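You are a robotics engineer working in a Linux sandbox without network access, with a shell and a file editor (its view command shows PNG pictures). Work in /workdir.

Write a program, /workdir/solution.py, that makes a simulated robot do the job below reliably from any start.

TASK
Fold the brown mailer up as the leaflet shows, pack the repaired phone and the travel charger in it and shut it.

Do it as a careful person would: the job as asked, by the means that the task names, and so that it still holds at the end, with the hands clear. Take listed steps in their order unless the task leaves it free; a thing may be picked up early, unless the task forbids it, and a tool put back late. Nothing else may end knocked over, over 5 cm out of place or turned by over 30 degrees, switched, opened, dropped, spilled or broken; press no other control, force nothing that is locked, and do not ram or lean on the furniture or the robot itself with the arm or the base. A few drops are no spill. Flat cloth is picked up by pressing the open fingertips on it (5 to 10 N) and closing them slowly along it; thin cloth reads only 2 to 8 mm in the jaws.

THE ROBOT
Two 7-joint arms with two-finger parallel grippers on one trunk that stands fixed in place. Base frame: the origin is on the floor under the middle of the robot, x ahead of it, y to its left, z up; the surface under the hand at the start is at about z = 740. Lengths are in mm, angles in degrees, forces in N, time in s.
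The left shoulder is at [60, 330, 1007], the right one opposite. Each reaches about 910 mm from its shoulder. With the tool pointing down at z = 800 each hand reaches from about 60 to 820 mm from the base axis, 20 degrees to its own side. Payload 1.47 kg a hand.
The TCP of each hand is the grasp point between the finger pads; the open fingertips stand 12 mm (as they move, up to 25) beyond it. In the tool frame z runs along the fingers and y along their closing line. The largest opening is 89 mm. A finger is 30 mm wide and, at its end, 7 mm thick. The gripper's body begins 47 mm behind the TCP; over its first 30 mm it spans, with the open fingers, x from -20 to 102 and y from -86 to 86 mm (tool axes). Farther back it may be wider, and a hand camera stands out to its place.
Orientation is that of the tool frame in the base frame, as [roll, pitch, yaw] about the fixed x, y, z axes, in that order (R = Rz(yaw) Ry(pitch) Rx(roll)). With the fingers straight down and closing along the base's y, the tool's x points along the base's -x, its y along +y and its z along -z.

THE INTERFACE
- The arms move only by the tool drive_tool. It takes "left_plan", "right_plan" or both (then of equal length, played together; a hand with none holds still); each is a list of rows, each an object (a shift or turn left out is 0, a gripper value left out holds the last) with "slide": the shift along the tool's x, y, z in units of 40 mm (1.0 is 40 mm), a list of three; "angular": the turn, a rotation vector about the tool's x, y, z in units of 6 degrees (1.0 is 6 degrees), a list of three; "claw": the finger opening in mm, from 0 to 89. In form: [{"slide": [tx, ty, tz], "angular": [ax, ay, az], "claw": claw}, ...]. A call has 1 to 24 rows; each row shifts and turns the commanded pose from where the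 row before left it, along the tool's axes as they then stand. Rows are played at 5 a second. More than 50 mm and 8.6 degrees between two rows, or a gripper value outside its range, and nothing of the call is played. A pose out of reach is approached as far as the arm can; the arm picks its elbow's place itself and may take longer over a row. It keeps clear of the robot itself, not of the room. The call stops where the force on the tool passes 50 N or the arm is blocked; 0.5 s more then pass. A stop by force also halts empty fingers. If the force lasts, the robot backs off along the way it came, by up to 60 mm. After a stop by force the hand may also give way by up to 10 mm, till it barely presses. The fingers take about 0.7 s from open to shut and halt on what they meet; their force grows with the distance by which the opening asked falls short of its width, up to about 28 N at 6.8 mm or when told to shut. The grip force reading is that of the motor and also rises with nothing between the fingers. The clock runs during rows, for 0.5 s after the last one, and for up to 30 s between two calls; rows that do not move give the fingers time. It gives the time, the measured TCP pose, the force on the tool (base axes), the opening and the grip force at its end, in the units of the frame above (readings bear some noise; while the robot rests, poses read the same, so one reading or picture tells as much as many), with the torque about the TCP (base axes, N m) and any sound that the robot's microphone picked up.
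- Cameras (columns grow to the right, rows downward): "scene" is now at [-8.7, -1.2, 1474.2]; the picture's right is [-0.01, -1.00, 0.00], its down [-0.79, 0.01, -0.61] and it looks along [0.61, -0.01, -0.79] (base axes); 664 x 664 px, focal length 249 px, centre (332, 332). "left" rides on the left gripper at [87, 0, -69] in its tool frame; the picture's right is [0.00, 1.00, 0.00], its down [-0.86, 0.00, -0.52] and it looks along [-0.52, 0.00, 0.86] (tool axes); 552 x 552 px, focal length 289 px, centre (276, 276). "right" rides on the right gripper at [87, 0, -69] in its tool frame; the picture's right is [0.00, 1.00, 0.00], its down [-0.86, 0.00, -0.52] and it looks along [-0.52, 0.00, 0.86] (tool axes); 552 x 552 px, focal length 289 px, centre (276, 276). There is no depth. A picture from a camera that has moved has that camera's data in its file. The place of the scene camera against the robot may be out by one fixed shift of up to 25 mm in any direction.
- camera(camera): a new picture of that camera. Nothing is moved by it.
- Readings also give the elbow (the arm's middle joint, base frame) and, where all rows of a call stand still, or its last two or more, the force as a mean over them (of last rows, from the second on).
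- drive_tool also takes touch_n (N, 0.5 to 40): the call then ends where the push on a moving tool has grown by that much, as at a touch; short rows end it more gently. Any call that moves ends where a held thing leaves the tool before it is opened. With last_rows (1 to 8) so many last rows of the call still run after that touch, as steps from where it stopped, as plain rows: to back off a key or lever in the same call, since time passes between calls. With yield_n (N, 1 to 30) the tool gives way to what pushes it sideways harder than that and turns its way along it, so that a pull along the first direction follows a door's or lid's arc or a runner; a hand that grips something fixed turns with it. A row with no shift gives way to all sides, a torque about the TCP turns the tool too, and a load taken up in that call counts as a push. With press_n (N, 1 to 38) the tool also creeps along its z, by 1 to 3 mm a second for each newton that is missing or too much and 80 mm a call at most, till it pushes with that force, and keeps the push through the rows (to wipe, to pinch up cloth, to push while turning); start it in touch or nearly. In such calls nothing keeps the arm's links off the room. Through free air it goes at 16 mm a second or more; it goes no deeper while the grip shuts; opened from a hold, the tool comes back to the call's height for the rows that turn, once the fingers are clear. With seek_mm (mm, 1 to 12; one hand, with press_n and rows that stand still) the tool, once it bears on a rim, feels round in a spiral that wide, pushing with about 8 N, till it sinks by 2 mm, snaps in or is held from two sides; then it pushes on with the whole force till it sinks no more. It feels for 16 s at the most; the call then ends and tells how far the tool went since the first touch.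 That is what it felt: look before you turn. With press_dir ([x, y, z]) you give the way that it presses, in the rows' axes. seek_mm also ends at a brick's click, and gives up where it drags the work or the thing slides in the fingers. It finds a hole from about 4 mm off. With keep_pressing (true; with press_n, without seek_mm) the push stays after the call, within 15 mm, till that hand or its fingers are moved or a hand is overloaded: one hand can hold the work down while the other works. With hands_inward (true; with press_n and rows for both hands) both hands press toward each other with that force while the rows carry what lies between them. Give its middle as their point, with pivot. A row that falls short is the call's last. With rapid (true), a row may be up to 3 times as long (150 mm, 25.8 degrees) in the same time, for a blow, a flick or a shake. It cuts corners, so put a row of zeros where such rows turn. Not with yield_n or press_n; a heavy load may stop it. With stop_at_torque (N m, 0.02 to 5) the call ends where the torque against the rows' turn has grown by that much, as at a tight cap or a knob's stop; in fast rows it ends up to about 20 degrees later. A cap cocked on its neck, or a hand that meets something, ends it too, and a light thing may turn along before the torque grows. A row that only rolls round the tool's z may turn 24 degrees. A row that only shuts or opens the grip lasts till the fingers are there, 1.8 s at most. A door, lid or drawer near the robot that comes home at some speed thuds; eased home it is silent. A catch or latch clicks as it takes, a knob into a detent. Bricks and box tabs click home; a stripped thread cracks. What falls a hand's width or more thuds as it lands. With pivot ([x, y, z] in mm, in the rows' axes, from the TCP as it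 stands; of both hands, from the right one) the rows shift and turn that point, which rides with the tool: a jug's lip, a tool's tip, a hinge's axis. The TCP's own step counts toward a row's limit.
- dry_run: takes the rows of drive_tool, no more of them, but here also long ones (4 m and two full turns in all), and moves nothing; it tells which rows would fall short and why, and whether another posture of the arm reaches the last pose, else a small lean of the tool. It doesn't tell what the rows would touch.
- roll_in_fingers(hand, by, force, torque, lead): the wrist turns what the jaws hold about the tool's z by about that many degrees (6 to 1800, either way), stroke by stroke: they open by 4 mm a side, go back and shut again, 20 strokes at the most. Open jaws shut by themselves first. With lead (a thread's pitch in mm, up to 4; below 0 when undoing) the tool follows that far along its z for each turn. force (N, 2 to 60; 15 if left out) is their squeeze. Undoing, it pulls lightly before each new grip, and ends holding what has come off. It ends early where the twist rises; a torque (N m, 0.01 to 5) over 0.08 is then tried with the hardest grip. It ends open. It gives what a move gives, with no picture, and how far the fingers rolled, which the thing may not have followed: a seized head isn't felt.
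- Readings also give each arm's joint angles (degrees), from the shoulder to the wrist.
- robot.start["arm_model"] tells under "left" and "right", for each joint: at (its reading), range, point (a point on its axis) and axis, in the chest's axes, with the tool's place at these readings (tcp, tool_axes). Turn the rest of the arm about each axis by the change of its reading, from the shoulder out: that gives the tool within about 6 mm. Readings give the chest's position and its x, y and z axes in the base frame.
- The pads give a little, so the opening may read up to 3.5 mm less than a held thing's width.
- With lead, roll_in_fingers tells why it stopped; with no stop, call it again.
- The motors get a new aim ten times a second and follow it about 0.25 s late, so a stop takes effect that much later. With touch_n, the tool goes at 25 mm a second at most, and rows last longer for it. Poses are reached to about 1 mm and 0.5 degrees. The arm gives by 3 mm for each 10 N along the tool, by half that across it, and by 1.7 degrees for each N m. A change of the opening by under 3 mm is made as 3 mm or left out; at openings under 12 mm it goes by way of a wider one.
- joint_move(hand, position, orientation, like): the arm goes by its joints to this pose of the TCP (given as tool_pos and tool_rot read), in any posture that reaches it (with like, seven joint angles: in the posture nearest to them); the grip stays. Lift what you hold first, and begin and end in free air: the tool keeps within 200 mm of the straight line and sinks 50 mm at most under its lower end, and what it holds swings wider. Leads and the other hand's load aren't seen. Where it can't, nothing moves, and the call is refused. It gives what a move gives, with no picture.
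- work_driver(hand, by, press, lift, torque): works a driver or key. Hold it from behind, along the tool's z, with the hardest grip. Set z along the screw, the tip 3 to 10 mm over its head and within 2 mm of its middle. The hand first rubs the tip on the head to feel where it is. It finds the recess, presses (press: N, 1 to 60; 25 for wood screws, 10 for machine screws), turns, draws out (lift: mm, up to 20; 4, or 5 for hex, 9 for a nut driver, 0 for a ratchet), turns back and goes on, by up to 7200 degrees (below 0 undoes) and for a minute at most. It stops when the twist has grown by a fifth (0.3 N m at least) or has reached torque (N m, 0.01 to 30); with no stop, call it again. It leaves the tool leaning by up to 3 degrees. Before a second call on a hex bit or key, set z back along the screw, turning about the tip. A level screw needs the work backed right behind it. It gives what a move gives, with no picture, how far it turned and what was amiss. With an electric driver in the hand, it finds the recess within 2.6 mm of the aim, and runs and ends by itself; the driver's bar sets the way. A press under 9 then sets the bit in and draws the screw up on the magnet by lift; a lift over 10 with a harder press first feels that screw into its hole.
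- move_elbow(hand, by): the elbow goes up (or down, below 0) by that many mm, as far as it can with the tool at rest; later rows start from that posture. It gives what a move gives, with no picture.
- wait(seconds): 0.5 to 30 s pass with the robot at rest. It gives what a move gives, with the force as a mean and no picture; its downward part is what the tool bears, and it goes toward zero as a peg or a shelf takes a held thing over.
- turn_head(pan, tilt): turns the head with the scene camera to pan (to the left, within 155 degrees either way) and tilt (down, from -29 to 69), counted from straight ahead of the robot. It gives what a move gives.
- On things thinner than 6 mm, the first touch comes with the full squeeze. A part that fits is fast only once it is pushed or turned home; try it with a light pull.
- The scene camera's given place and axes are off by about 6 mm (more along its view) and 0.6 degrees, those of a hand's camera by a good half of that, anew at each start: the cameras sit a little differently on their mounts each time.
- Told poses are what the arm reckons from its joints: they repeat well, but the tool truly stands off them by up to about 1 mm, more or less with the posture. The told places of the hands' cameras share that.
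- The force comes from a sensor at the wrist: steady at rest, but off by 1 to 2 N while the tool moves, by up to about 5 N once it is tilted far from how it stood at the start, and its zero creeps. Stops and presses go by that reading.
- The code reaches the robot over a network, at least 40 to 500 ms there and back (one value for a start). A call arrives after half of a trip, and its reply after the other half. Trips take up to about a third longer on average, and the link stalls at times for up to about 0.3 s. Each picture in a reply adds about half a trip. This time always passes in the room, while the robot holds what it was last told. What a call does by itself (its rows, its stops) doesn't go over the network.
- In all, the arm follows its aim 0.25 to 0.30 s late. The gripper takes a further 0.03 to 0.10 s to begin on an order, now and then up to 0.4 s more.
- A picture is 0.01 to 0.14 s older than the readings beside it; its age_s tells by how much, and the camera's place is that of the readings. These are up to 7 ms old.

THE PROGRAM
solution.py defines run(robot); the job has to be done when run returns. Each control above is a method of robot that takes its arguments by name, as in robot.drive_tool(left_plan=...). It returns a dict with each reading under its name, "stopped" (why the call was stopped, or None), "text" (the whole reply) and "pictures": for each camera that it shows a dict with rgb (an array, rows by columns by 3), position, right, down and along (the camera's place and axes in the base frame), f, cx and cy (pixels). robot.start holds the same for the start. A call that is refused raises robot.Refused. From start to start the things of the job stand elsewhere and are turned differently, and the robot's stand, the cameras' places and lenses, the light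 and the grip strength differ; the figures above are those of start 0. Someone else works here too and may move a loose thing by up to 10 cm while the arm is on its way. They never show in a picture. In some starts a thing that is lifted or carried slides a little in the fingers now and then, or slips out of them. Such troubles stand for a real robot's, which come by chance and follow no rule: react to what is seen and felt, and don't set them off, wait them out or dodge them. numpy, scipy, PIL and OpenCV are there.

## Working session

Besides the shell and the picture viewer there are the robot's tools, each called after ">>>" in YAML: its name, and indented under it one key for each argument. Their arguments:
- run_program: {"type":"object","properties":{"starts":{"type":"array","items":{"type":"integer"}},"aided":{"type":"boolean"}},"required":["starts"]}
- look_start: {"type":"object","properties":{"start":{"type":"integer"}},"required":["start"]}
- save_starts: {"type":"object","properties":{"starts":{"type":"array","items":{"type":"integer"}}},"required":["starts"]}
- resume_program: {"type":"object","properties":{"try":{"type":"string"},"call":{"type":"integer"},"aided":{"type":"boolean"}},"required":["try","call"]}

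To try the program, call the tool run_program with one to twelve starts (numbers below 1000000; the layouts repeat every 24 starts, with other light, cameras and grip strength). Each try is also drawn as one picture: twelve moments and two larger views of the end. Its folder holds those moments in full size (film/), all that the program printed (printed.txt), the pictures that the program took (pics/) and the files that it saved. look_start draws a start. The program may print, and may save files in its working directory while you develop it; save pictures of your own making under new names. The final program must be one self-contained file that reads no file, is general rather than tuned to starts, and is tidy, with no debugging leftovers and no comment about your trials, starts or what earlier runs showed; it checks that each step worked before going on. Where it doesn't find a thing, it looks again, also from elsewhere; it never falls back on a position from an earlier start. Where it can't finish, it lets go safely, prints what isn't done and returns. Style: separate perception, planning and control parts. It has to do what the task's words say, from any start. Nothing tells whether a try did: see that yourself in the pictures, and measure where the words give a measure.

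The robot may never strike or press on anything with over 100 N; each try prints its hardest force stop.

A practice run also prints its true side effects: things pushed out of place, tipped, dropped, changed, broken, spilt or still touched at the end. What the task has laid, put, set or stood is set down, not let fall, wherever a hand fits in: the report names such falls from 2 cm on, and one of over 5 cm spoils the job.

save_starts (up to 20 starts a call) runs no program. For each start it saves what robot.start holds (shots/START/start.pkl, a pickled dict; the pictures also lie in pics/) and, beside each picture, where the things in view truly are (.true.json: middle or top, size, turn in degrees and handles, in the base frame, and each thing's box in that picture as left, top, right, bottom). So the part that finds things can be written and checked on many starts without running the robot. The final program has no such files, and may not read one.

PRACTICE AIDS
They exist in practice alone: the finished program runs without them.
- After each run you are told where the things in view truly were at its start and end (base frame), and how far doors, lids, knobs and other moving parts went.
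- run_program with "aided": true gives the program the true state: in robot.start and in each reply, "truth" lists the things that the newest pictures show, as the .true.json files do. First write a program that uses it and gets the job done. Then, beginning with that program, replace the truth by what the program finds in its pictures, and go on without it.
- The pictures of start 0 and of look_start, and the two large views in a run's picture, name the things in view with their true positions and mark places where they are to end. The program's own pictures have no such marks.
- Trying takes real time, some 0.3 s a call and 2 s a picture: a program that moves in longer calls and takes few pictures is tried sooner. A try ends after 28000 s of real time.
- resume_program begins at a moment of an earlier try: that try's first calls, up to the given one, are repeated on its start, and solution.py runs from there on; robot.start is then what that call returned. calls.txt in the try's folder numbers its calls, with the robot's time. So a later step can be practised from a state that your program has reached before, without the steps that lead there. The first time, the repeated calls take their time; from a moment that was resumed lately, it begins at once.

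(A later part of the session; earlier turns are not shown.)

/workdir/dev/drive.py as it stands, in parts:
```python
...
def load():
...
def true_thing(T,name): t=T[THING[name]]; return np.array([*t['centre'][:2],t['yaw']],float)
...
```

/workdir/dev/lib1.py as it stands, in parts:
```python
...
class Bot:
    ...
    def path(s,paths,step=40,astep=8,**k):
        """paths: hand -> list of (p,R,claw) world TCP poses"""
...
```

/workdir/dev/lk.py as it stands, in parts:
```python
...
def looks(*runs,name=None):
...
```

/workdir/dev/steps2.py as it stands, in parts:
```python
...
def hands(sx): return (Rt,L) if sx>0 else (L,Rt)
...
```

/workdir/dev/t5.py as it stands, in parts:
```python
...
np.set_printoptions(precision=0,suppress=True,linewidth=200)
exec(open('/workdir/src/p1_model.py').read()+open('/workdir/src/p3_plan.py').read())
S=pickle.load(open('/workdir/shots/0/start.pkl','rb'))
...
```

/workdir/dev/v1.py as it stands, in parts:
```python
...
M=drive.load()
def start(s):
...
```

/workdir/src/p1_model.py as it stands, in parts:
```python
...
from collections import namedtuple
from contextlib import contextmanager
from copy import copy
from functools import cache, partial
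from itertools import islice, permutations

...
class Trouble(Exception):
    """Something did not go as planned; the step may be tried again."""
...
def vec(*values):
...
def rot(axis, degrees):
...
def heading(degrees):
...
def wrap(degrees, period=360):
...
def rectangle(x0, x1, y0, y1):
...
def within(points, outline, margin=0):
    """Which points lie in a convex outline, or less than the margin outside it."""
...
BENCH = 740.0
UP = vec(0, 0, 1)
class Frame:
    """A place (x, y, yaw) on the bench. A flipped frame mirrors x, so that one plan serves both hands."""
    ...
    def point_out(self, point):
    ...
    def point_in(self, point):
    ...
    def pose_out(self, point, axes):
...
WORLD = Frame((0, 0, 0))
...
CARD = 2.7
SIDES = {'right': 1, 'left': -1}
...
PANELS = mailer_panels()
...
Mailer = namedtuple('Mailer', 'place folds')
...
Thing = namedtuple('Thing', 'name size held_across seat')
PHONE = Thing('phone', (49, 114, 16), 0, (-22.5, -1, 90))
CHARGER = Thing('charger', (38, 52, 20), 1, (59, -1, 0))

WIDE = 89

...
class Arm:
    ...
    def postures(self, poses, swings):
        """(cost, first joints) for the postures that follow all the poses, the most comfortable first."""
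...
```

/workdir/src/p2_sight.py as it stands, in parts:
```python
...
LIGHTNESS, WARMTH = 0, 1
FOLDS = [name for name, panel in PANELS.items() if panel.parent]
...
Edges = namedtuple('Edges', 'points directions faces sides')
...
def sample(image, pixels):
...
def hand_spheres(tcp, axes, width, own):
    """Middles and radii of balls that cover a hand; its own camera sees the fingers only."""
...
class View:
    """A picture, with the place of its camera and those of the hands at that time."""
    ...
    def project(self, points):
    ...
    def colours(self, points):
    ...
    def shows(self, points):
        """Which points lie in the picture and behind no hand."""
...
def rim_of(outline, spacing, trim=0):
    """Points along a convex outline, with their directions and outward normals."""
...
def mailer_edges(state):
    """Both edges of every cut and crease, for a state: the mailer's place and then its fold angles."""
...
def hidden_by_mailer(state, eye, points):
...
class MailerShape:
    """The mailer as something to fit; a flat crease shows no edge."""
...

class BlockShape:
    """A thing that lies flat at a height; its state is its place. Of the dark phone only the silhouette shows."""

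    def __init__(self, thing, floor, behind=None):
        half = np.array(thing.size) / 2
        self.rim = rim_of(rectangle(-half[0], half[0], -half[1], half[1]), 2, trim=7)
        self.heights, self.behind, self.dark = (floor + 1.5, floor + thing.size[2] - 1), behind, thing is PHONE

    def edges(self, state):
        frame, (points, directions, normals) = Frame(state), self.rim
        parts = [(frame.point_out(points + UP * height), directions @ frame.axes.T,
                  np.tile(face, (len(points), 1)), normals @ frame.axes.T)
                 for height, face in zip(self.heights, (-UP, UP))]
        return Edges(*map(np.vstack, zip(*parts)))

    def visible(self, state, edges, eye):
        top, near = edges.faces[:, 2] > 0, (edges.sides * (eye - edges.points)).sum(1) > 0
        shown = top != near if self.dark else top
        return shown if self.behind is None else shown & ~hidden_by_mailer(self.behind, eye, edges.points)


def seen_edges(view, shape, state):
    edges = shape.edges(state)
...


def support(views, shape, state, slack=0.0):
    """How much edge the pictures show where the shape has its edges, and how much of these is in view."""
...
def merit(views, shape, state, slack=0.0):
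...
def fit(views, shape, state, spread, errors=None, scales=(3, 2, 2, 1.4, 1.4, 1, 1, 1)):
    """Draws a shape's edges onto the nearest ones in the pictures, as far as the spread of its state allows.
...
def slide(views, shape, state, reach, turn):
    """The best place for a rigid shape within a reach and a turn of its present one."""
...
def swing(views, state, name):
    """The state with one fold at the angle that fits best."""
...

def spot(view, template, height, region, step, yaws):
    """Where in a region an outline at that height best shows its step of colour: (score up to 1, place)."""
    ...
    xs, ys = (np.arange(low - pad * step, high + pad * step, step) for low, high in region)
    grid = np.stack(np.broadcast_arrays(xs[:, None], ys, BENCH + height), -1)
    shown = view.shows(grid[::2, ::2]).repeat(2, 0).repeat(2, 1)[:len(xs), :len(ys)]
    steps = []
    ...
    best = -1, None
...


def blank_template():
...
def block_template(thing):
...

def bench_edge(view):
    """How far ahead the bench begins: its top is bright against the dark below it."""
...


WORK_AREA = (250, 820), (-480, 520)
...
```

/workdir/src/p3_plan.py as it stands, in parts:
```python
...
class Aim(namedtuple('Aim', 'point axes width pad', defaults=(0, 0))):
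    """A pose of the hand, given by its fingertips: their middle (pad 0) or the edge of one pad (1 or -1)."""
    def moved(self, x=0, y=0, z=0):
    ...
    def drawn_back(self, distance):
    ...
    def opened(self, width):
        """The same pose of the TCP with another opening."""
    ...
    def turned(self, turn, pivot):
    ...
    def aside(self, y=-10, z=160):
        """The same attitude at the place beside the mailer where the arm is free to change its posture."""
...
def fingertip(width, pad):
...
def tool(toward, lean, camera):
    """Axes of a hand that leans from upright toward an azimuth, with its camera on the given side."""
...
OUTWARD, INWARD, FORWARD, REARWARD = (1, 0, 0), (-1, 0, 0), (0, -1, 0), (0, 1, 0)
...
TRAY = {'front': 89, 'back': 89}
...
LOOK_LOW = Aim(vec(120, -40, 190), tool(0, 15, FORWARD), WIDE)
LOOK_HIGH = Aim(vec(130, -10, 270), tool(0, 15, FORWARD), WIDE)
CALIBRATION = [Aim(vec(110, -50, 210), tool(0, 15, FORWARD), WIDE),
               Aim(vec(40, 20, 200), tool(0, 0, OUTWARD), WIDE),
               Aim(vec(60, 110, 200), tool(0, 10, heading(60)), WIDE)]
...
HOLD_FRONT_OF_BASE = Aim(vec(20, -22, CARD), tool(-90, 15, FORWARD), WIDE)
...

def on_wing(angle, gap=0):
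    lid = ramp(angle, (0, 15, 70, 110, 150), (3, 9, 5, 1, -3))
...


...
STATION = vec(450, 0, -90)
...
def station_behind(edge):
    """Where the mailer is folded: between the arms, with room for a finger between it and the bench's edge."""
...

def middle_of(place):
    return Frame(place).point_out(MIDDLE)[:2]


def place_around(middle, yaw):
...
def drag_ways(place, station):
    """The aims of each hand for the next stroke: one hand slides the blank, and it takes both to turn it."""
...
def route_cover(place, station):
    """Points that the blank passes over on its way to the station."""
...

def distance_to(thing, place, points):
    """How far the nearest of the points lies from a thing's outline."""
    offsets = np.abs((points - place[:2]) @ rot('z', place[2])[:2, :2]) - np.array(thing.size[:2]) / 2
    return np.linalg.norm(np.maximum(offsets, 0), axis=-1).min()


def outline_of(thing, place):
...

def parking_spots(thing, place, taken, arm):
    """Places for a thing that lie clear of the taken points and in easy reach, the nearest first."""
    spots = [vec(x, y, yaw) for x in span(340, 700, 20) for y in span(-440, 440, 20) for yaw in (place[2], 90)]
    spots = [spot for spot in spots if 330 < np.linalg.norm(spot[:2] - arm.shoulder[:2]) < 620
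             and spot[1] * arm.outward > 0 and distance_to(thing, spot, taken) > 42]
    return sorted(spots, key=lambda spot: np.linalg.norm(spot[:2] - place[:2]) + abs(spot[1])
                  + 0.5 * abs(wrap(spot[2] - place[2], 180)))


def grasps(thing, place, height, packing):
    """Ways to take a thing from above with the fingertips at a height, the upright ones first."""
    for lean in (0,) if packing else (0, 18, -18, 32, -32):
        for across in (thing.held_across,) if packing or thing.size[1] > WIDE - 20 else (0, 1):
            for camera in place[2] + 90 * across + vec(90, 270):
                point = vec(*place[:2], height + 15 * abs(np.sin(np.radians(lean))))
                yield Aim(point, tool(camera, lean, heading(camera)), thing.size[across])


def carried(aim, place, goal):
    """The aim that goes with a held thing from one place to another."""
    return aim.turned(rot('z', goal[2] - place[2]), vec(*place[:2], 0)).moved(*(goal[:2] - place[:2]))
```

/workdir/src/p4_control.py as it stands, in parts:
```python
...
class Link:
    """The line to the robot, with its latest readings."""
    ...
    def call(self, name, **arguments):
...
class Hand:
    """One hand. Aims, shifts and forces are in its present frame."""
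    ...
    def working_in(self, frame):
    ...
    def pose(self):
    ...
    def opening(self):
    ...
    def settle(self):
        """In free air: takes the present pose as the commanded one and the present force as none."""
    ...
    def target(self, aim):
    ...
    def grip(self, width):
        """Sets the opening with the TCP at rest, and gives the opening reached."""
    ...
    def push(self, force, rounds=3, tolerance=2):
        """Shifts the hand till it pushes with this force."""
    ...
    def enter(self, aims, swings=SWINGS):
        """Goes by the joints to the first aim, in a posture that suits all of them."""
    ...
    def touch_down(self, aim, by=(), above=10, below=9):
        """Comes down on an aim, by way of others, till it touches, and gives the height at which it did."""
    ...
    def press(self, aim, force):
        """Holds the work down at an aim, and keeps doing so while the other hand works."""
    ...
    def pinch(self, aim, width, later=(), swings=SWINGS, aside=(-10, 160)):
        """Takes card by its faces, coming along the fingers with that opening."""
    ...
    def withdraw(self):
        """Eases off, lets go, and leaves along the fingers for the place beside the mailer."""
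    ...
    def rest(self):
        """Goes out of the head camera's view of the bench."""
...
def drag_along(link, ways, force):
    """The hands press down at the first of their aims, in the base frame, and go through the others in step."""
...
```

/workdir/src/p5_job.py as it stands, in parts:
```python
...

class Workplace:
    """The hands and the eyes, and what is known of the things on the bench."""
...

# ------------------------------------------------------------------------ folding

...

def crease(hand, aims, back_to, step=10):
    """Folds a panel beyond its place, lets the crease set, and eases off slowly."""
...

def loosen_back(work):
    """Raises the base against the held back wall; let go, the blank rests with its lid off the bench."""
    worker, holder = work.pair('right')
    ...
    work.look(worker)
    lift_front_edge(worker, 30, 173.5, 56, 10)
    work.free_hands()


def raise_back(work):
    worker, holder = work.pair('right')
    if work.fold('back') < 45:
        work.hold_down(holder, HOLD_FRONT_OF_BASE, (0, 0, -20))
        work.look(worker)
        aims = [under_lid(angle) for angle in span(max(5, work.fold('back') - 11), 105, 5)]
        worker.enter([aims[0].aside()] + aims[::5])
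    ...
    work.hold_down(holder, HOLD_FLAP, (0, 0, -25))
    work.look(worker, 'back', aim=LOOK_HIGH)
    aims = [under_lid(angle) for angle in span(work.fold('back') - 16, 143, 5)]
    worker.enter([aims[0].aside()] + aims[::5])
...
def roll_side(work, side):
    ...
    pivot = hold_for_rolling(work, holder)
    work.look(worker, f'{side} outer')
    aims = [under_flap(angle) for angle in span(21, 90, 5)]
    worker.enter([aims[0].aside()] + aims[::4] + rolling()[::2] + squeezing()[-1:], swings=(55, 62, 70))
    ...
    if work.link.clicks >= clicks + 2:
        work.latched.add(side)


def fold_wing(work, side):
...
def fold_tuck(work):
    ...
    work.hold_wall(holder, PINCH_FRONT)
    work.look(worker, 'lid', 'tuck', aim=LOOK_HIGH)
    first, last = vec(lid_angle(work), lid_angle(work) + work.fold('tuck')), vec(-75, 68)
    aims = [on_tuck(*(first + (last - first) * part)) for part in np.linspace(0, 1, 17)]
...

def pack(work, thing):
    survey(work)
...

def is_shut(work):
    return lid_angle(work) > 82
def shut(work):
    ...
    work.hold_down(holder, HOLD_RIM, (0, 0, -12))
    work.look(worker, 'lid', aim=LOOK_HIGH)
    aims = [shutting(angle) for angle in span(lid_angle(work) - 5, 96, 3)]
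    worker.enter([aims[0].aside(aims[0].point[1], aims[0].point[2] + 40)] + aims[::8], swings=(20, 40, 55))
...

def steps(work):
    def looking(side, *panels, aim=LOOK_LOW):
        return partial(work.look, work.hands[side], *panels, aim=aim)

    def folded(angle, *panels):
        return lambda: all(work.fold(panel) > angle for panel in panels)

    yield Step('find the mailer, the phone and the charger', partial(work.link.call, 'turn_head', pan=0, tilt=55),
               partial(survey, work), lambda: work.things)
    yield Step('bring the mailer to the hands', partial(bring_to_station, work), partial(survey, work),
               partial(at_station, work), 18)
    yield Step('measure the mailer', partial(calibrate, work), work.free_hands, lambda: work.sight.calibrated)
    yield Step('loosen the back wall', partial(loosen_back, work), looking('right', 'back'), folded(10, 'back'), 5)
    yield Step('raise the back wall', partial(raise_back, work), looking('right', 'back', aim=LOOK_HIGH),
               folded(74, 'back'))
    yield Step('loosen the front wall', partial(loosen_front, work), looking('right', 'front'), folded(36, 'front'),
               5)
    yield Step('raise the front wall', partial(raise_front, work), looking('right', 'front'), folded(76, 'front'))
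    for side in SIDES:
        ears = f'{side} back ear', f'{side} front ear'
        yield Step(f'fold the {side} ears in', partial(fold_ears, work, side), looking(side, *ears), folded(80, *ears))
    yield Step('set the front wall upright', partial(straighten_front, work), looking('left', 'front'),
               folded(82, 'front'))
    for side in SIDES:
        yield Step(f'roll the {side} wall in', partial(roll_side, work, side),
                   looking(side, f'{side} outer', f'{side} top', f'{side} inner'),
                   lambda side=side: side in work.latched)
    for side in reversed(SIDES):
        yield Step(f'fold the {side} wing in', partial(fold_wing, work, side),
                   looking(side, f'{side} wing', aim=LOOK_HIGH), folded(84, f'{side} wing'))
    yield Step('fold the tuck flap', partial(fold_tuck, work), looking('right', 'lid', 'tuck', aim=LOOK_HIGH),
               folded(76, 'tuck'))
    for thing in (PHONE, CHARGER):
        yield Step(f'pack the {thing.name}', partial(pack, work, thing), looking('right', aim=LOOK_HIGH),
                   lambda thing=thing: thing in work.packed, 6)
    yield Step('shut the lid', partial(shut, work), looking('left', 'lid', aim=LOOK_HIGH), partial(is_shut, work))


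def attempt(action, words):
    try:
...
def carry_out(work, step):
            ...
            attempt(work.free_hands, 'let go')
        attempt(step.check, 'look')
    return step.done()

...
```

View /workdir/dev/a.png

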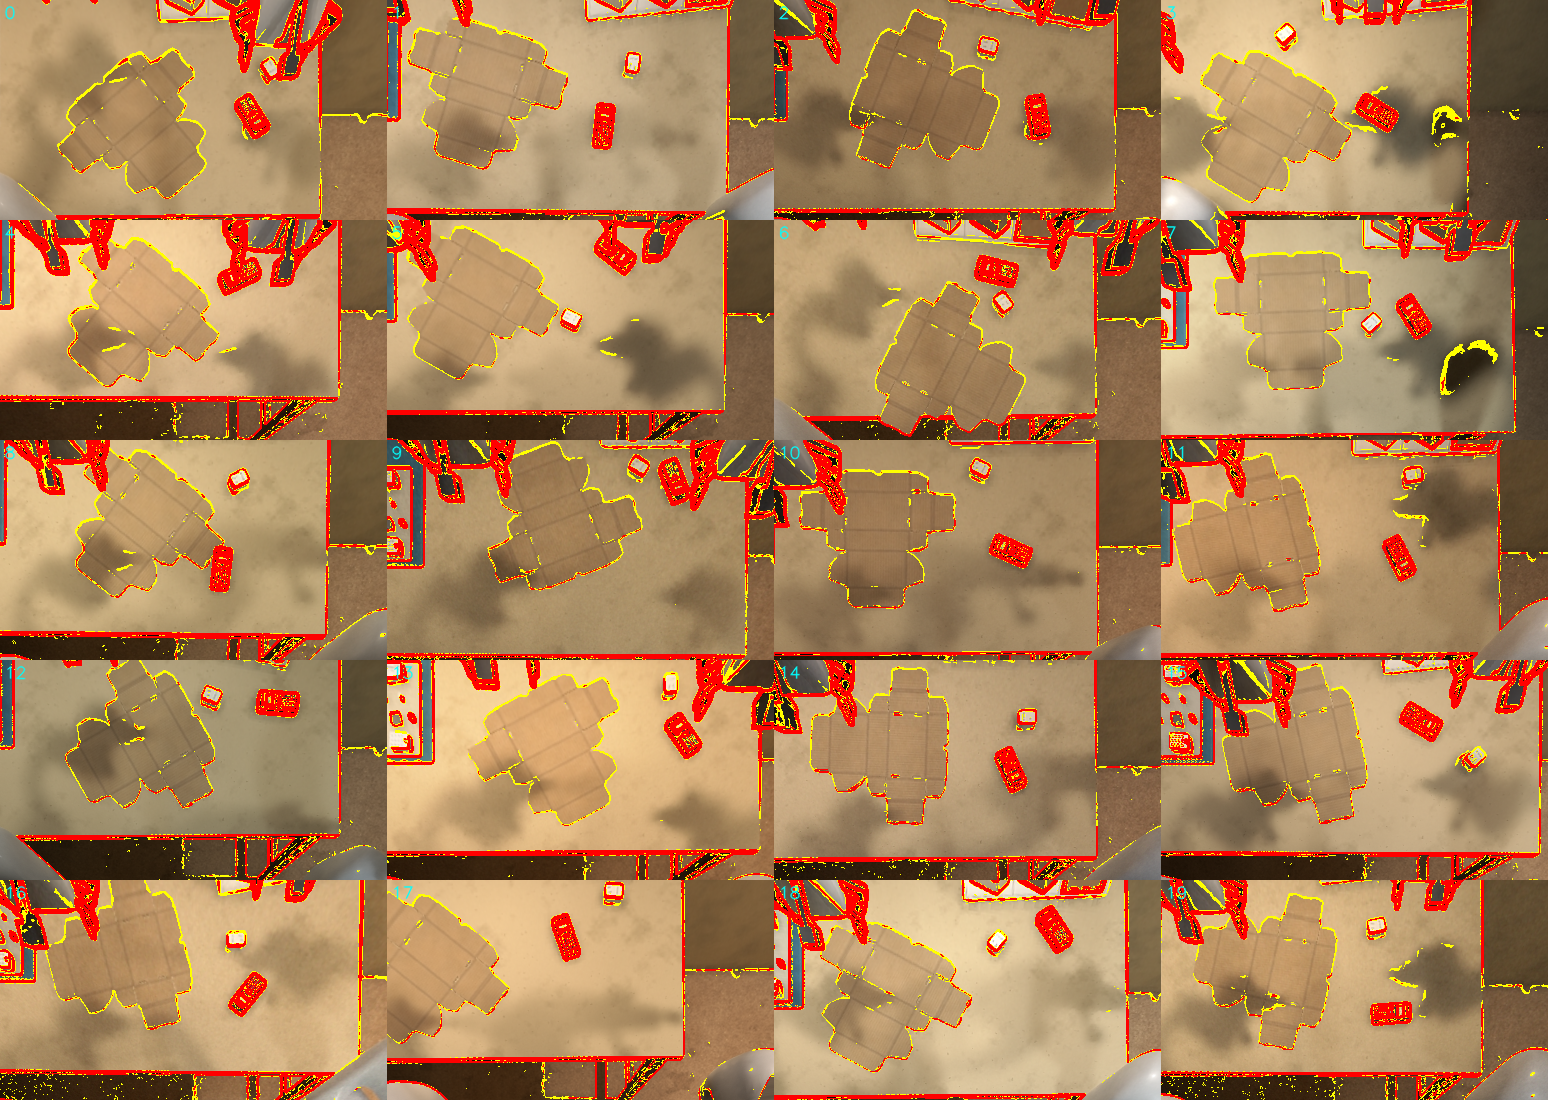

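```bash
cd /workdir/dev; python - <<'E'
from v1 import *
for s in range(24):
    V,T=start(s)
    if 'leaflet' in T: print(s,T['leaflet'])
print([ (tuple(int(x) for x in drive.true_thing(start(s)[1],n))) for s in range(24) for n in('phone','charger')])
S=pickle.load(open('/workdir/shots/0/start.pkl','rb'))
for mid in((420,-50),(420,260),(500,130),(560,-50),(560,260),(530,200)):
    out=''
    for h in M.SIDES:
        arm=M.Arm(S,h); F=M.Frame(M.place_around(M.vec(*mid),-90),flipped=h=='left')
        for a in M.CALIBRATION:
            p=arm.postures([F.pose_out(a.point-a.axes@M.fingertip(a.width,0),a.axes)],M.SWINGS); out+=f' {h[0]}{p[0][0]:.0f}' if p else ' --'
    print(mid,out)
E
grep -h "leaflet" /workdir/runs/069_start12/printed.txt /workdir/runs/069_start12/calls.txt | head -3; python - <<'E'
import sys; sys.path.insert(0,'/workdir/dev')
from lk import *
for r in('069_start12','069_start3','061_start2'):
    for d in looks(r):
        T=d['views'][0]['truth']
        if 'leaflet' in T: print(r,T['leaflet']); break
E
```

```text
11 {'name': 'leaflet', 'centre': [897.0, -229.0, 873.0], 'size': [420.0, 193.0, 265.0], 'yaw': -89.0, 'tilt': 0, 'foot_top_z': [740.0, 1005.0], 'box': [59, 341, 416, 510]}
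16 {'name': 'leaflet', 'centre': [925.0, -264.0, 873.0], 'size': [420.0, 193.0, 265.0], 'yaw': -77.0, 'tilt': 0, 'foot_top_z': [740.0, 1005.0], 'box': [92, 349, 380, 506]}
[(510, -195, 122), (642, -246, -57), (464, -83, -96), (638, -163, 82), (485, -219, -79), (681, -76, -15), (509, -77, -32), (723, 188, 41), (668, -153, 25), (818, -129, -115), (718, -128, 142), (526, -1, -27), (682, -110, -14), (586, -128, 127), (558, -204, -59), (534, -80, 42), (458, -85, -96), (714, -131, 28), (728, -282, 112), (763, -177, -32), (514, -142, -24), (747, -53, -27), (495, -155, 116), (727, -194, 8), (699, -265, -5), (714, -73, -22), (601, -320, -55), (741, -281, 93), (523, -145, 114), (669, -191, -179), (648, -198, 149), (540, -352, 40), (494, -167, 52), (646, -129, -176), (668, -3, -71), (791, -143, -4), (702, -280, -57), (662, -112, 51), (443, -127, -176), (693, -82, 12), (584, -138, 101), (654, -297, 128), (597, -118, -150), (696, -123, 169), (657, -266, -173), (747, -335, -50), (535, -122, -58), (734, -118, 59)]
(420, -50)  r20 r0 r0 l8 l8 l0
(420, 260)  r0 r31 r0 l52 l8 l0
(500, 130)  r0 r8 r0 l14 l0 l0
(560, -50)  r8 r0 r0 l3 l0 l0
(560, 260)  r0 -- -- l53 l0 l0
(530, 200)  r0 r8 r0 l20 l0 l0
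069_start12 {'name': 'leaflet', 'centre': [953.0, -115.0, 873.0], 'size': [420.0, 193.0, 265.0], 'yaw': -106.0, 'tilt': 0, 'foot_top_z': [740.0, 1005.0]}
069_start3 {'name': 'leaflet', 'centre': [895.0, -121.0, 873.0], 'size': [420.0, 193.0, 265.0], 'yaw': -84.0, 'tilt': 0, 'foot_top_z': [740.0, 1005.0]}
061_start2 {'name': 'leaflet', 'centre': [876.0, -188.0, 873.0], 'size': [420.0, 193.0, 265.0], 'yaw': -102.0, 'tilt': 0, 'foot_top_z': [740.0, 1005.0]}
```

View /workdir/shots/6/pics/000_scene.png

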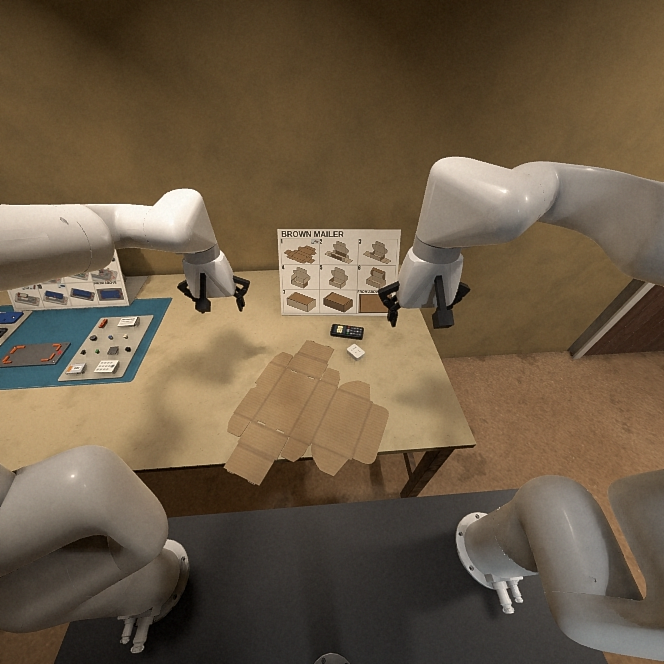

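```bash
cd /workdir/dev; python - <<'E'
import re
# ---------------- perception
p='/workdir/src/p2_sight.py'; s=open(p).read()
a=s.index('class BlockShape'); b=s.index('def seen_edges')
s=s[:a]+'''class BlockShape:
    """A thing that lies flat; its state is its place and height. Of the dark phone only the silhouette shows."""

    def __init__(self, thing, behind=None):
        half = np.array(thing.size) / 2
        self.rim = rim_of(rectangle(-half[0], half[0], -half[1], half[1]), 2, trim=7)
        self.heights, self.behind, self.dark = (1.5, thing.size[2] - 1), behind, thing is PHONE

    def edges(self, state):
        frame, (points, directions, normals) = Frame(state), self.rim
        parts = [(frame.point_out(points + UP * (state[3] + height)), directions @ frame.axes.T,
                  np.tile(face, (len(points), 1)), normals @ frame.axes.T)
                 for height, face in zip(self.heights, (-UP, UP))]
        return Edges(*map(np.vstack, zip(*parts)))

    def visible(self, state, edges, eye):
        top, near = edges.faces[:, 2] > 0, (edges.sides * (eye - edges.points)).sum(1) > 0
        shown = top != near if self.dark else top
        return shown if self.behind is None else shown & ~hidden_by_mailer(self.behind, eye, edges.points)


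'''+s[b:]
a=s.index('def bench_edge')
s=s[:a]+'''WORK_AREA = (250, 860), (-480, 520)
CAMERA_SPREAD = {'scene': vec(15, 15, 15, 0.6, 0.6, 0.6), 'left': vec(3, 3, 5, 0.4, 0.4, 0.4),
                 'right': vec(3, 3, 5, 0.4, 0.4, 0.4)}
FLAT = np.zeros(len(FOLDS))
RIGID = np.r_[10, 10, 4, FLAT + 0.01]
SAG = np.r_[10, 10, 4, [{'front': 8, 'back': 8, 'lid': 6}.get(name, 3) for name in FOLDS]]


def state_of(mailer):
    return np.r_[mailer.place, [mailer.folds.get(name, 0) for name in FOLDS]]


def clarity(views, shape, state):
    """The part of a shape's edges that the pictures bear out."""
    found, total = support(views, shape, state)
    return found / (total + 10)


class Sight:
    """Finds things in views, with what has been learnt about the errors of the cameras."""

    def __init__(self):
        self.errors = {camera: np.zeros(6) for camera in CAMERA_SPREAD}

    def corrected(self, view):
        return view.corrected(self.errors[view.camera])

    def find_blank(self, view):
        view = self.corrected(view)
        score, place = spot(view, blank_template(), CARD, WORK_AREA, 4, np.arange(-180, 180, 2.5))
        if score < 0.25:
            raise Trouble('the flat mailer is not to be seen')
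        return Mailer(fit([view], MailerShape(), np.r_[place_around(place[:2], place[2]), FLAT], RIGID)[:3], {})

    def calibrate(self, overview, close_views, blank):
        """Learns the cameras' errors from views of the flat blank, and gives the blank's true place."""
        shape = MailerShape()
        state = slide([self.corrected(view) for view in close_views], shape, state_of(blank), 45, 3)
        shift = np.r_[state[:2] - blank.place[:2], 0] @ overview.axes
        errors = {**self.errors, 'scene': self.errors['scene'] + np.r_[shift, 0, 0, 0]}
        views = [view.corrected(errors[view.camera]) for view in (overview, *close_views)]
        values = fit(views, shape, state, RIGID, CAMERA_SPREAD, (5, 4, 3, 3, 2, 2, 2, 1.4, 1.4, 1.4, 1, 1, 1, 1))
        state, changes = values[:len(state)], dict(zip(CAMERA_SPREAD, values[len(state):].reshape(-1, 6)))
        if min(clarity([view.corrected(changes[view.camera])], shape, state) for view in views) < 0.35:
            raise Trouble('the views of the flat mailer do not agree')
        self.errors = {camera: errors[camera] + changes[camera] for camera in errors}
        return Mailer(state[:3], {})

    def follow_mailer(self, view, mailer, expected):
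        """The mailer near its last state. The expected folds may lie at any angle, and likely at that one."""
        views, shape = [self.corrected(view)], MailerShape()
        guesses = [mailer._replace(folds={**mailer.folds, **expected})] + [mailer] * bool(expected)
        for reach, turn in ((16, 4), (70, 26)):
            states = []
            for guess in guesses:
                state = slide(views, shape, state_of(guess), reach, turn)
                states.append(fit(views, shape, state, SAG))
                if expected:
                    state[:3] = states[-1][:3]
                    for name in expected:
                        state = swing(views, state, name)
                    states.append(fit(views, shape, state, SAG))
            merits = [merit(views, shape, state) for state in states]
            merits[0] *= 1.05
            state = states[np.argmax(merits)]
            if clarity(views, shape, state) > 0.55:
                return Mailer(state[:3], {**mailer.folds, **{name: state[3 + FOLDS.index(name)] for name in expected}})
        raise Trouble('the mailer is not to be seen as it was expected')

    def find_thing(self, view, thing, near=None, reach=130, mailer=None):
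        """The place of a thing on the bench or in the mailer, anywhere or near a place."""
        views, shape = [self.corrected(view)], BlockShape(thing, mailer and state_of(mailer))
        region = WORK_AREA if near is None else near[:2, None] + (-reach, reach)
        floor = CARD if mailer else 0
        height = floor + thing.size[2] * (0.5 if shape.dark else 1)
        score, place = spot(views[0], block_template(thing), height, region, 3, np.arange(0, 180, 7.5))
        state = fit(views, shape, slide(views, shape, np.r_[place, floor], 6, 9), vec(5, 5, 5, 0.01))
        if score + clarity(views, shape, state) < 1.38:
            raise Trouble(f'the {thing.name} is not to be seen')
        return state[:3] if near is None else vec(*state[:2], near[2] + wrap(state[2] - near[2], 180))

    def held_thing(self, view, thing, place, height):
        """Where a thing that should hang at a place and height really is; that place if the view does not tell."""
        views, shape = [self.corrected(view)], BlockShape(thing)
        along = heading(place[2] + 90 - 90 * thing.held_across)
        guesses = [np.r_[place + along * shift, height - sag] for shift in span(-30, 30, 2) for sag in (0, 3, 6)]
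        state = max(guesses, key=lambda guess: merit(views, shape, guess, slack=4))
        state = fit(views, shape, state, vec(4, 4, 2, 3), scales=(6, 4, 3, 2, 2, 1.4))
        return state[:3] if clarity(views, shape, state) > 0.45 else place

    def bench_edge(self, view):
        """How far ahead the bench begins: its top is bright against the dark below it."""
        xs, ys = np.arange(190, 420, 2.0), np.arange(-400, 450, 5.0)
        lightness = self.corrected(view).colours(bench_grid(xs, ys, 0))[..., LIGHTNESS]
        return xs[2 + np.clip(lightness[4:] - lightness[:-4], -0.8, 0.8).mean(1).argmax()]

    def clutter(self, view):
        """Points of the bench's plane at which something shows a sharp edge, as shadows do not."""
        view, grid = self.corrected(view), bench_grid(np.arange(200, 860, 3.0), np.arange(-540, 540, 3.0), 0)
        slopes = sample(view.slopes, view.project(grid))[..., LIGHTNESS::2]
        sharp = cv2.blur((np.linalg.norm(slopes, axis=-1) > 0.1).astype(np.float32), (3, 3)) > 0.3
        return grid[::2, ::2][sharp[::2, ::2], :2]
'''
s=s.replace("    grid = np.stack(np.broadcast_arrays(xs[:, None], ys, BENCH + height), -1)\n","    grid = bench_grid(xs, ys, height)\n")
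s=s.replace("def spot(view,",'''def bench_grid(xs, ys, height):
    return np.stack(np.broadcast_arrays(xs[:, None], ys, BENCH + height), -1)


def spot(view,''')
open(p,'w').write(s)

# ---------------- planning
p='/workdir/src/p3_plan.py'; s=open(p).read()
a=s.index('def parking_spots')
s=s[:a]+'''def parking_spots(thing, place, taken, arm):
    """Places for a thing that lie clear of the taken points and in easy reach, the nearest first."""
    spots = [vec(x, arm.outward * y, yaw)
             for x in span(340, 700, 15) for y in span(0, 390, 15) for yaw in (place[2], 90)]
    spots = [spot for spot in spots if 330 < np.linalg.norm(spot[:2] - arm.shoulder[:2]) < 620]
    spots.sort(key=lambda spot: np.linalg.norm(spot[:2] - place[:2]) + abs(spot[1])
               + 0.5 * abs(wrap(spot[2] - place[2], 180)))
    return (spot for spot in spots if distance_to(thing, spot, taken) > 38)


def seat_in(mailer, thing, side):
    """Where a thing belongs in the mailer, with the charger toward that side."""
    x, y, yaw = thing.seat
    return vec(*Frame(mailer.place).point_out(vec(x * side, y, 0))[:2], mailer.place[2] + yaw)


def grasps(thing, place, lean, packing):
    """Ways to take a thing from above; for packing it is held high, and across the mailer."""
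    for across in (thing.held_across,) if packing or thing.size[1] > WIDE - 20 else (0, 1):
        for camera in place[2] + 90 * across + vec(90, 270):
            height = (8 if packing else 4) + 15 * abs(np.sin(np.radians(lean)))
            yield Aim(vec(*place[:2], height), tool(camera, lean, heading(camera)), thing.size[across])


def carried(aim, place, goal):
    """The aim that goes with a held thing from one place to another."""
    return aim.turned(rot('z', goal[2] - place[2]), vec(*place[:2], 0)).moved(*(goal[:2] - place[:2]))


LOW, OVER_THE_RIM = 30, 80


def carry_way(place, goal, mailer=None):
    """Places and heights that end above the goal. Into the mailer they lead over a side wall, clear of the lid."""
    height, over = LOW, []
    if mailer:
        frame = Frame(mailer.place)
        x = frame.point_in(vec(*place[:2], BENCH))[0]
        if distance_to(TRAY_FLOOR, mailer.place, place[None, :2]) > 0:
            beside = vec(*frame.point_out(vec(215 * np.sign(x), -5, 0))[:2], goal[2])
            goal, over = beside, [(beside, OVER_THE_RIM), (goal, OVER_THE_RIM)]
        else:
            height = OVER_THE_RIM
    return [(place + (goal - place) * part, height) for part in (0, 0.33, 0.67, 1)] + over


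def room_for(aim, obstacles):
    """How far the hand at an aim stays from the nearest of the points, and how far ahead it reaches."""
    tcp = WORLD.point_out(aim.point - aim.axes @ fingertip(aim.width, aim.pad))
    balls = hand_spheres(tcp, aim.axes, aim.width, own=False)
    gaps = np.linalg.norm(obstacles[:, None] - balls[:, :3], axis=-1) - balls[:, 3]
    return gaps.min(initial=100), (balls[:, 0] + balls[:, 3]).max()
'''
s=s.replace('''def middle_of(place):''','''def calibration_place(place):
    """A place near the blank, as near as both hands reach, for the views that calibrate the cameras."""
    return place_around(np.clip(middle_of(place), (440, -200), (530, 200)), STATION[2])


def middle_of(place):''')
s=s.replace("LOOK_HIGH = Aim(vec(130, -10, 270), tool(0, 15, FORWARD), WIDE)\n","LOOK_HIGH = Aim(vec(130, -10, 270), tool(0, 15, FORWARD), WIDE)\nLOOK_WIDE = Aim(vec(200, -60, 300), tool(0, 25, FORWARD), WIDE)\n")
open(p,'w').write(s)

p='/workdir/src/p1_model.py'; s=open(p).read()
s=s.replace("CHARGER = Thing('charger', (38, 52, 20), 1, (59, -1, 0))\n","CHARGER = Thing('charger', (38, 52, 20), 1, (59, -1, 0))\nTRAY_FLOOR = Thing('floor', (190, 113, CARD), None, None)\n")
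s=s.replace("from functools import cache, partial","from functools import partial").replace("from itertools import islice, permutations","from itertools import cycle, islice, permutations, product")
open(p,'w').write(s)

# ---------------- job
p='/workdir/src/p5_job.py'; s=open(p).read()
a=s.index('class Workplace'); b=s.index('# ------------------------------------------------------------------------ folding')
s=s[:a]+'''def search(find, views):
    """Looks for something in one view after another."""
    for view in views:
        try:
            return find(view)
        except Trouble as trouble:
            reason = trouble
    raise reason


class Workplace:
    """The hands and the eyes, and what is known of the things on the bench."""

    def __init__(self, robot):
        self.link, self.sight = Link(robot), Sight()
        self.hands = {name: Hand(self.link, name) for name in SIDES}
        self.mailer = self.station = self.overview = self.close_view = None
        self.things, self.boxed, self.latched, self.charger_side = {}, set(), set(), 1

    def know(self, mailer):
        self.mailer = mailer
        for hand in self.hands.values():
            hand.frame = Frame(mailer.place, flipped=hand.name == 'left')

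    def fold(self, name):
        return self.mailer.folds.get(name, 0)

    def pair(self, side):
        """The hand that works on this side, and the one that holds the mailer meanwhile."""
        return self.hands[side], self.hands['left' if side == 'right' else 'right']

    def view(self, camera):
        picture = self.link.picture(camera)
        return View(camera, picture, {name: (*hand.pose(), hand.opening()) for name, hand in self.hands.items()})

    def view_from(self, hand, aim):
        hand.enter([aim.aside(), aim])
        hand.go([aim])
        self.close_view = self.view(hand.name)
        hand.go([aim.aside(z=aim.point[2])])
        return self.close_view

    def take_overview(self):
        for hand in self.hands.values():
            hand.rest()
        self.overview = self.view('scene')

    def look(self, hand, expected=(), aim=LOOK_LOW):
        """Finds the mailer anew from above, and the angles of the folds that are expected to have changed."""
        hand.withdraw()
        views = (self.view_from(hand, vantage) for vantage in (aim, LOOK_WIDE))
        self.know(search(lambda view: self.sight.follow_mailer(view, self.mailer, dict(expected)), views))

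    def hold_down(self, hand, aim, force):
        if hand.hold is not aim:
            hand.withdraw()
            hand.press(aim, force)

    def hold_wall(self, hand, aim):
        if hand.hold is not aim:
            hand.withdraw()
            hand.pinch(aim, 44)
            hand.push((0, 0, -12))

    def free_hands(self):
        for hand in sorted(self.hands.values(), key=lambda hand: hand.hold is not None):
            hand.withdraw()


# ------------------------------------------------------------------------ finding things

def find_blank(work, pans):
    work.link.call('turn_head', pan=next(pans), tilt=55)
    work.take_overview()
    work.know(work.sight.find_blank(work.overview))


def calibrate(work):
    """Views of the flat blank from several sides tell how the cameras really sit."""
    views = []
    for hand in work.hands.values():
        with hand.working_in(Frame(calibration_place(work.mailer.place), flipped=hand.name == 'left')):
            for aim in CALIBRATION:
                hand.enter([aim])
                views.append(work.view(hand.name))
        hand.rest()
    work.know(work.sight.calibrate(work.overview, views, work.mailer))
    work.station = station_behind(work.sight.bench_edge(work.overview))
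    for hand in work.hands.values():
        hand.home = Frame(work.station, flipped=hand.name == 'left')


def bench_views(work):
    """The overview, and then a view from each hand over its half of the bench."""
    yield work.overview
    for hand in work.hands.values():
        with hand.working_in(hand.home):
            view = work.view_from(hand, LOOK_WIDE)
        yield view


def find_things(work):
    """Finds the things that are not in the mailer."""
    work.take_overview()
    for thing in (PHONE, CHARGER):
        if thing not in work.boxed:
            work.things[thing] = search(lambda view: work.sight.find_thing(view, thing), bench_views(work))


def survey(work):
    find_things(work)
    work.know(search(work.sight.find_blank, bench_views(work)))


# ------------------------------------------------------------------------ carrying

Carry = namedtuple('Carry', 'cost hand grasp goal aims')


def carries(work, thing, goals, lean, mailer):
    """The ways to take a thing with that lean of the hand and to bring it to a goal, with their costs."""
    place, edges = work.things[thing], mailer_edges(state_of(work.mailer)).points
    obstacles = np.vstack([edges[edges[:, 2] > BENCH + 10]] + [
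        np.insert(outline_of(other, at), 2, BENCH + 12, 1) for other, at in work.things.items() if other != thing])
    for grasp in grasps(thing, place, lean, mailer):
        room, ahead = room_for(grasp.opened(grasp.width + 16), obstacles)
        risk = 8 * max(0, 6 - room) + max(0, ahead - max(740, place[0] + 50))
        for (hand, goal), turn in product(goals, (0, 180, -180)):
            goal = vec(*goal[:2], place[2] + wrap(goal[2] - place[2], 180) + turn)
            way = [carried(grasp, place, stop).moved(z=height) for stop, height in carry_way(place, goal, mailer)]
            if mailer and way[-1].axes[1, 0] * (goal[1] - mailer.place[1]) > 0:
                continue
            aims = [grasp.drawn_back(130), grasp, *way, carried(grasp, place, goal)]
            with hand.working_in(WORLD):
                postures = hand.arm.postures([hand.target(aim) for aim in aims], CARRY_SWINGS)
            if postures:
                yield Carry(postures[0][0] + risk + 0.1 * np.linalg.norm(goal - place), hand, grasp, goal, aims)


def plan_carry(work, thing, goals, mailer):
    """The best way to carry a thing to one of the goals (hand, place); the hand leans only if it has to."""
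    for leans in ((0,),) if mailer else ((0,), (18, -18), (32, -32)):
        options = [option for lean in leans for option in carries(work, thing, goals, lean, mailer)]
        if options:
            return min(options, key=lambda option: option.cost)
    raise Trouble(f'no hand gets the {thing.name} to its place')


def close_in(work, thing, hand, grasp):
    """Brings the fingers down around a thing, aiming anew on the way. Gives the aim, or None if it lies elsewhere."""
    boxed = work.mailer if thing in work.boxed else None
    for distance in (70 if boxed else 45, 0):
        believed = work.things[thing]
        place = work.things[thing] = work.sight.find_thing(work.view(hand.name), thing, believed, mailer=boxed)
        if np.linalg.norm(place - believed) > 25:
            return None
        grasp = carried(grasp, believed, place).moved(z=CARD if boxed and distance else 0)
        hand.settle()
        around = grasp.opened(grasp.width + (8 if boxed else 20))
        if hand.go([around.drawn_back(distance)], touch=not distance and 4):
            raise Trouble(f'the fingers came down on the {thing.name}')
    return grasp


def take(work, thing, goals, mailer):
    """Grips a thing, and gives the plan for carrying it."""
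    for _ in range(3):
        plan = plan_carry(work, thing, goals, mailer)
        hand = plan.hand
        with hand.working_in(WORLD):
            hand.enter([aim.opened(WIDE) for aim in plan.aims], CARRY_SWINGS)
            grasp = close_in(work, thing, hand, plan.grasp)
            if grasp:
                hand.hold, hand.pinching = grasp, True
                if abs(hand.grip(0) - grasp.width + 1) > 4:
                    raise Trouble(f'the fingers missed the {thing.name}')
                return plan._replace(grasp=grasp.opened(0))
            hand.go([plan.aims[0].opened(WIDE)])
        hand.rest()
    raise Trouble(f'the {thing.name} does not stay in its place')


def lower_into_mailer(work, thing, hand, aim, goal):
    """Lowers a thing between the walls, allowing for how it has slid in the fingers."""
    for _ in range(3):
        hand.go([aim.moved(z=OVER_THE_RIM)], step=25, carrying=True)
        seen = work.sight.held_thing(work.view(hand.name), thing, goal, OVER_THE_RIM)
        aim = aim.moved(*(goal[:2] - seen[:2]))
        if hand.touch_down(aim.moved(z=CARD), above=OVER_THE_RIM - CARD) < aim.point[2] + 30:
            return


def carry(work, thing, goals, mailer=None):
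    """Takes a thing from where it lies and sets it down at one of the goals, on the bench or in the mailer."""
    _, hand, grasp, goal, _ = take(work, thing, goals, mailer)
    place, width = work.things[thing], round(hand.opening())
    grasp = grasp.moved(z=-CARD * (thing in work.boxed))
    way = [carried(grasp, place, stop).moved(z=height) for stop, height in carry_way(place, goal, mailer)]
    with hand.working_in(WORLD):
        try:
            hand.go(way, step=25, carrying=True)
            if mailer:
                lower_into_mailer(work, thing, hand, carried(grasp, place, goal), goal)
            else:
                hand.touch_down(carried(grasp, place, goal), above=18, below=8)
        finally:
            hand.grip(width + (7 if mailer else 16))
            hand.hold, hand.pinching = None, False
            hand.go([hand.place(commanded=True).drawn_back(150)])


# ------------------------------------------------------------------------ getting ready

def in_the_way(work):
    """The things that lie on the blank's route or too far off to be taken upright."""
    cover = route_cover(work.mailer.place, work.station)
    return [thing for thing, place in work.things.items() if distance_to(thing, place, cover) < 22
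            or min(np.linalg.norm(place[:2] - hand.arm.shoulder[:2]) for hand in work.hands.values()) > 640]


def park(work, thing):
    """Lays a thing aside, in easy reach, where the bench is bare."""
    place, clutter = work.things[thing], work.sight.clutter(work.overview)
    taken = np.vstack([route_cover(work.mailer.place, work.station), clutter[distances_to(thing, place, clutter) > 28]]
                      + [outline_of(other, at) for other, at in work.things.items() if other != thing])
    carry(work, thing, [(hand, spot) for hand in work.hands.values()
                        for spot in islice(parking_spots(thing, place, taken, hand.arm), 2)])


def at_station(work):
    offset = work.mailer.place - work.station
    return abs(offset[0]) < 7 and abs(offset[1]) < 12 and abs(wrap(offset[2])) < 3.5 and not in_the_way(work)


def bring_to_station(work):
    """Clears the blank's route, or else slides it a stretch of its way."""
    for thing in in_the_way(work):
        return park(work, thing)
    ways = drag_ways(work.mailer.place, work.station)
    drag_along(work.link, {work.hands[name]: aims for name, aims in ways.items()}, 14)


'''+s[b:]
a=s.index('def crease('); b=s.index('def loosen_back'); s=s[:a]+s[b:]
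s=s.replace('''    lift_front_edge(worker, 30, 173.5, 56, 10)
    work.free_hands()
''','''    lift_front_edge(worker, 30, 173.5, 56, 10)


def level_base(work):
    """Presses the base flat, so that the loosened back wall shows how far it stands off the bench."""
    worker, holder = work.pair('right')
    worker.withdraw()
    work.hold_down(holder, HOLD_FRONT_OF_BASE, (0, 0, -20))
    work.look(worker, {'back': 18})
''')
s=s.replace('''"""Raises the base against the held back wall; let go, the blank rests with its lid off the bench."""''','''"""Raises the base against the held back wall, which leaves their crease a little bent."""''')
s=s.replace('''        work.hold_down(holder, HOLD_FRONT_OF_BASE, (0, 0, -20))
        work.look(worker)
        aims = [under_lid''','''        if holder.hold is not HOLD_FRONT_OF_BASE:
            level_base(work)
        aims = [under_lid''')
s=s.replace("    work.look(worker, 'back', aim=LOOK_HIGH)\n","    work.look(worker, {'back': 51}, LOOK_HIGH)\n")
s=s.replace("    work.look(worker, f'{side} outer')\n","    work.look(worker, {'back': 87})\n")
s=s.replace("    work.look(worker, 'lid', 'tuck', aim=LOOK_HIGH)\n","    work.look(worker, {'lid': work.fold('lid'), 'tuck': work.fold('tuck')}, LOOK_HIGH)\n")
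s=s.replace("    work.look(worker, 'lid', aim=LOOK_HIGH)\n","    work.look(worker, {'lid': work.fold('lid')}, LOOK_HIGH)\n")
s=s.replace('''        work.latched.add(side)
''','''        work.latched.add(side)
        work.know(work.mailer._replace(folds={**work.mailer.folds, **TRAY, **rolled(side)}))
''')
a=s.index('def pack('); b=s.index('def is_shut')
s=s[:a]+'''def is_packed(work, thing):
    if thing not in work.boxed:
        return False
    offset = (work.things[thing] - seat_in(work.mailer, thing, work.charger_side)) @ Frame(work.mailer.place).axes
    return abs(offset[0]) < 6.5 and abs(offset[1]) < 20 and abs(wrap(offset[2], 180)) < 12


def pack(work):
    """Sets the next thing into its seat."""
    work.free_hands()
    find_things(work)
    if not work.boxed:
        work.charger_side = 1 if work.things[CHARGER][1] < work.mailer.place[1] else -1
    thing = CHARGER if is_packed(work, PHONE) else PHONE
    seat = seat_in(work.mailer, thing, work.charger_side)
    carry(work, thing, [(hand, seat) for hand in work.hands.values()], work.mailer)


def look_inside(work):
    work.free_hands()
    work.look(work.hands['right'], {'lid': work.fold('lid')}, LOOK_HIGH)
    work.boxed = set()
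    for thing in (PHONE, CHARGER):
        with suppress(Trouble):
            work.things[thing] = work.sight.find_thing(work.close_view, thing, work.mailer.place, 72, work.mailer)
            work.boxed.add(thing)


'''+s[b:]
a=s.index('def steps('); b=s.index('def attempt')
s=s[:a]+'''def steps(work):
    def looking(side, expected=(), aim=LOOK_LOW):
        return partial(work.look, work.hands[side], expected, aim)

    def folded(angle, *panels):
        return lambda: all(work.fold(panel) > angle for panel in panels)

    pans = cycle((0, 15, -15))
    yield Step('find the mailer', partial(find_blank, work, pans), None, lambda: work.mailer)
    yield Step('measure the mailer', partial(calibrate, work), None, lambda: work.station is not None)
    yield Step('find the phone and the charger', partial(find_things, work), None, lambda: len(work.things) == 2)
    yield Step('bring the mailer to the hands', partial(bring_to_station, work), partial(survey, work),
               partial(at_station, work), 18)
    yield Step('loosen the back wall', partial(loosen_back, work), partial(level_base, work), folded(10, 'back'), 5)
    yield Step('raise the back wall', partial(raise_back, work), looking('right', {'back': 80}, LOOK_HIGH),
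               folded(73, 'back'))
    yield Step('loosen the front wall', partial(loosen_front, work), looking('right', {'front': 46}),
               folded(36, 'front'), 5)
    yield Step('raise the front wall', partial(raise_front, work), looking('right', {'front': 84}), folded(75, 'front'))
    for side in SIDES:
        ears = {f'{side} back ear': 85, f'{side} front ear': 85}
        yield Step(f'fold the {side} ears in', partial(fold_ears, work, side),
                   looking(side, {**ears, 'front': 77, 'back': 76}), folded(77, *ears))
    yield Step('set the front wall upright', partial(straighten_front, work), looking('left', {'front': 85}),
               folded(81, 'front'))
    for side in SIDES:
        yield Step(f'roll the {side} wall in', partial(roll_side, work, side), looking(side),
                   lambda side=side: side in work.latched)
    for side in reversed(SIDES):
        yield Step(f'fold the {side} wing in', partial(fold_wing, work, side),
                   looking(side, {f'{side} wing': 91}, LOOK_HIGH), folded(83, f'{side} wing'))
    yield Step('fold the tuck flap', partial(fold_tuck, work), looking('right', {'lid': -43, 'tuck': 86}, LOOK_HIGH),
               folded(75, 'tuck'))
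    yield Step('pack the phone and the charger', partial(pack, work), partial(look_inside, work),
               lambda: is_packed(work, PHONE) and is_packed(work, CHARGER), 10)
    yield Step('shut the lid', partial(shut, work), looking('left', {'lid': 91}, LOOK_HIGH), partial(is_shut, work))


'''+s[b:]
s=s.replace("        attempt(step.check, 'look')\n","        if step.check:\n            attempt(step.check, 'look')\n")
open(p,'w').write(s)
p='/workdir/src/p3_plan.py'; s=open(p).read()
s=s.replace('''def distance_to(thing, place, points):
    """How far the nearest of the points lies from a thing's outline."""
    offsets = np.abs((points - place[:2]) @ rot('z', place[2])[:2, :2]) - np.array(thing.size[:2]) / 2
    return np.linalg.norm(np.maximum(offsets, 0), axis=-1).min()
''','''def distances_to(thing, place, points):
    """How far points lie outside a thing's outline."""
    offsets = np.abs((points - place[:2]) @ rot('z', place[2])[:2, :2]) - np.array(thing.size[:2]) / 2
    return np.linalg.norm(np.maximum(offsets, 0), axis=-1)
''')
s=s.replace("distance_to(thing, spot, taken) > 38","distances_to(thing, spot, taken).min() > 38")
s=s.replace('''        x = frame.point_in(vec(*place[:2], BENCH))[0]
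        if distance_to(TRAY_FLOOR, mailer.place, place[None, :2]) > 0:
            beside = vec(*frame.point_out(vec(215 * np.sign(x), -5, 0))[:2], goal[2])
            goal, over = beside, [(beside, OVER_THE_RIM), (goal, OVER_THE_RIM)]
        else:
            height = OVER_THE_RIM
''','''        start = frame.point_in(vec(*place[:2], BENCH))
        if within(start, PANELS['base'].outline):
            height = OVER_THE_RIM
        else:
            beside = vec(*frame.point_out(vec(215 * np.sign(start[0]), -5, 0))[:2], goal[2])
            goal, over = beside, [(beside, OVER_THE_RIM), (goal, OVER_THE_RIM)]
''')
s=s.replace('''def on_wing(''','''def rolled(side):
    """The folds of a side once its tabs have clicked home."""
    return {f'{side} {name}': angle
            for name, angle in (('front ear', 90), ('back ear', 90), ('outer', 90), ('top', 80), ('inner', 99))}


def on_wing(''')
open(p,'w').write(s)
p='/workdir/src/p5_job.py'; s=open(p).read()
s=s.replace("distance_to(thing, place, cover) < 22","distances_to(thing, place, cover).min() < 22"); open(p,'w').write(s)
p='/workdir/src/p1_model.py'; s=open(p).read()
s=s.replace("TRAY_FLOOR = Thing('floor', (190, 113, CARD), None, None)\n","").replace("import contextmanager","import contextmanager, suppress"); open(p,'w').write(s)
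E
python smoke.py x
```

```text
undefined: []
```

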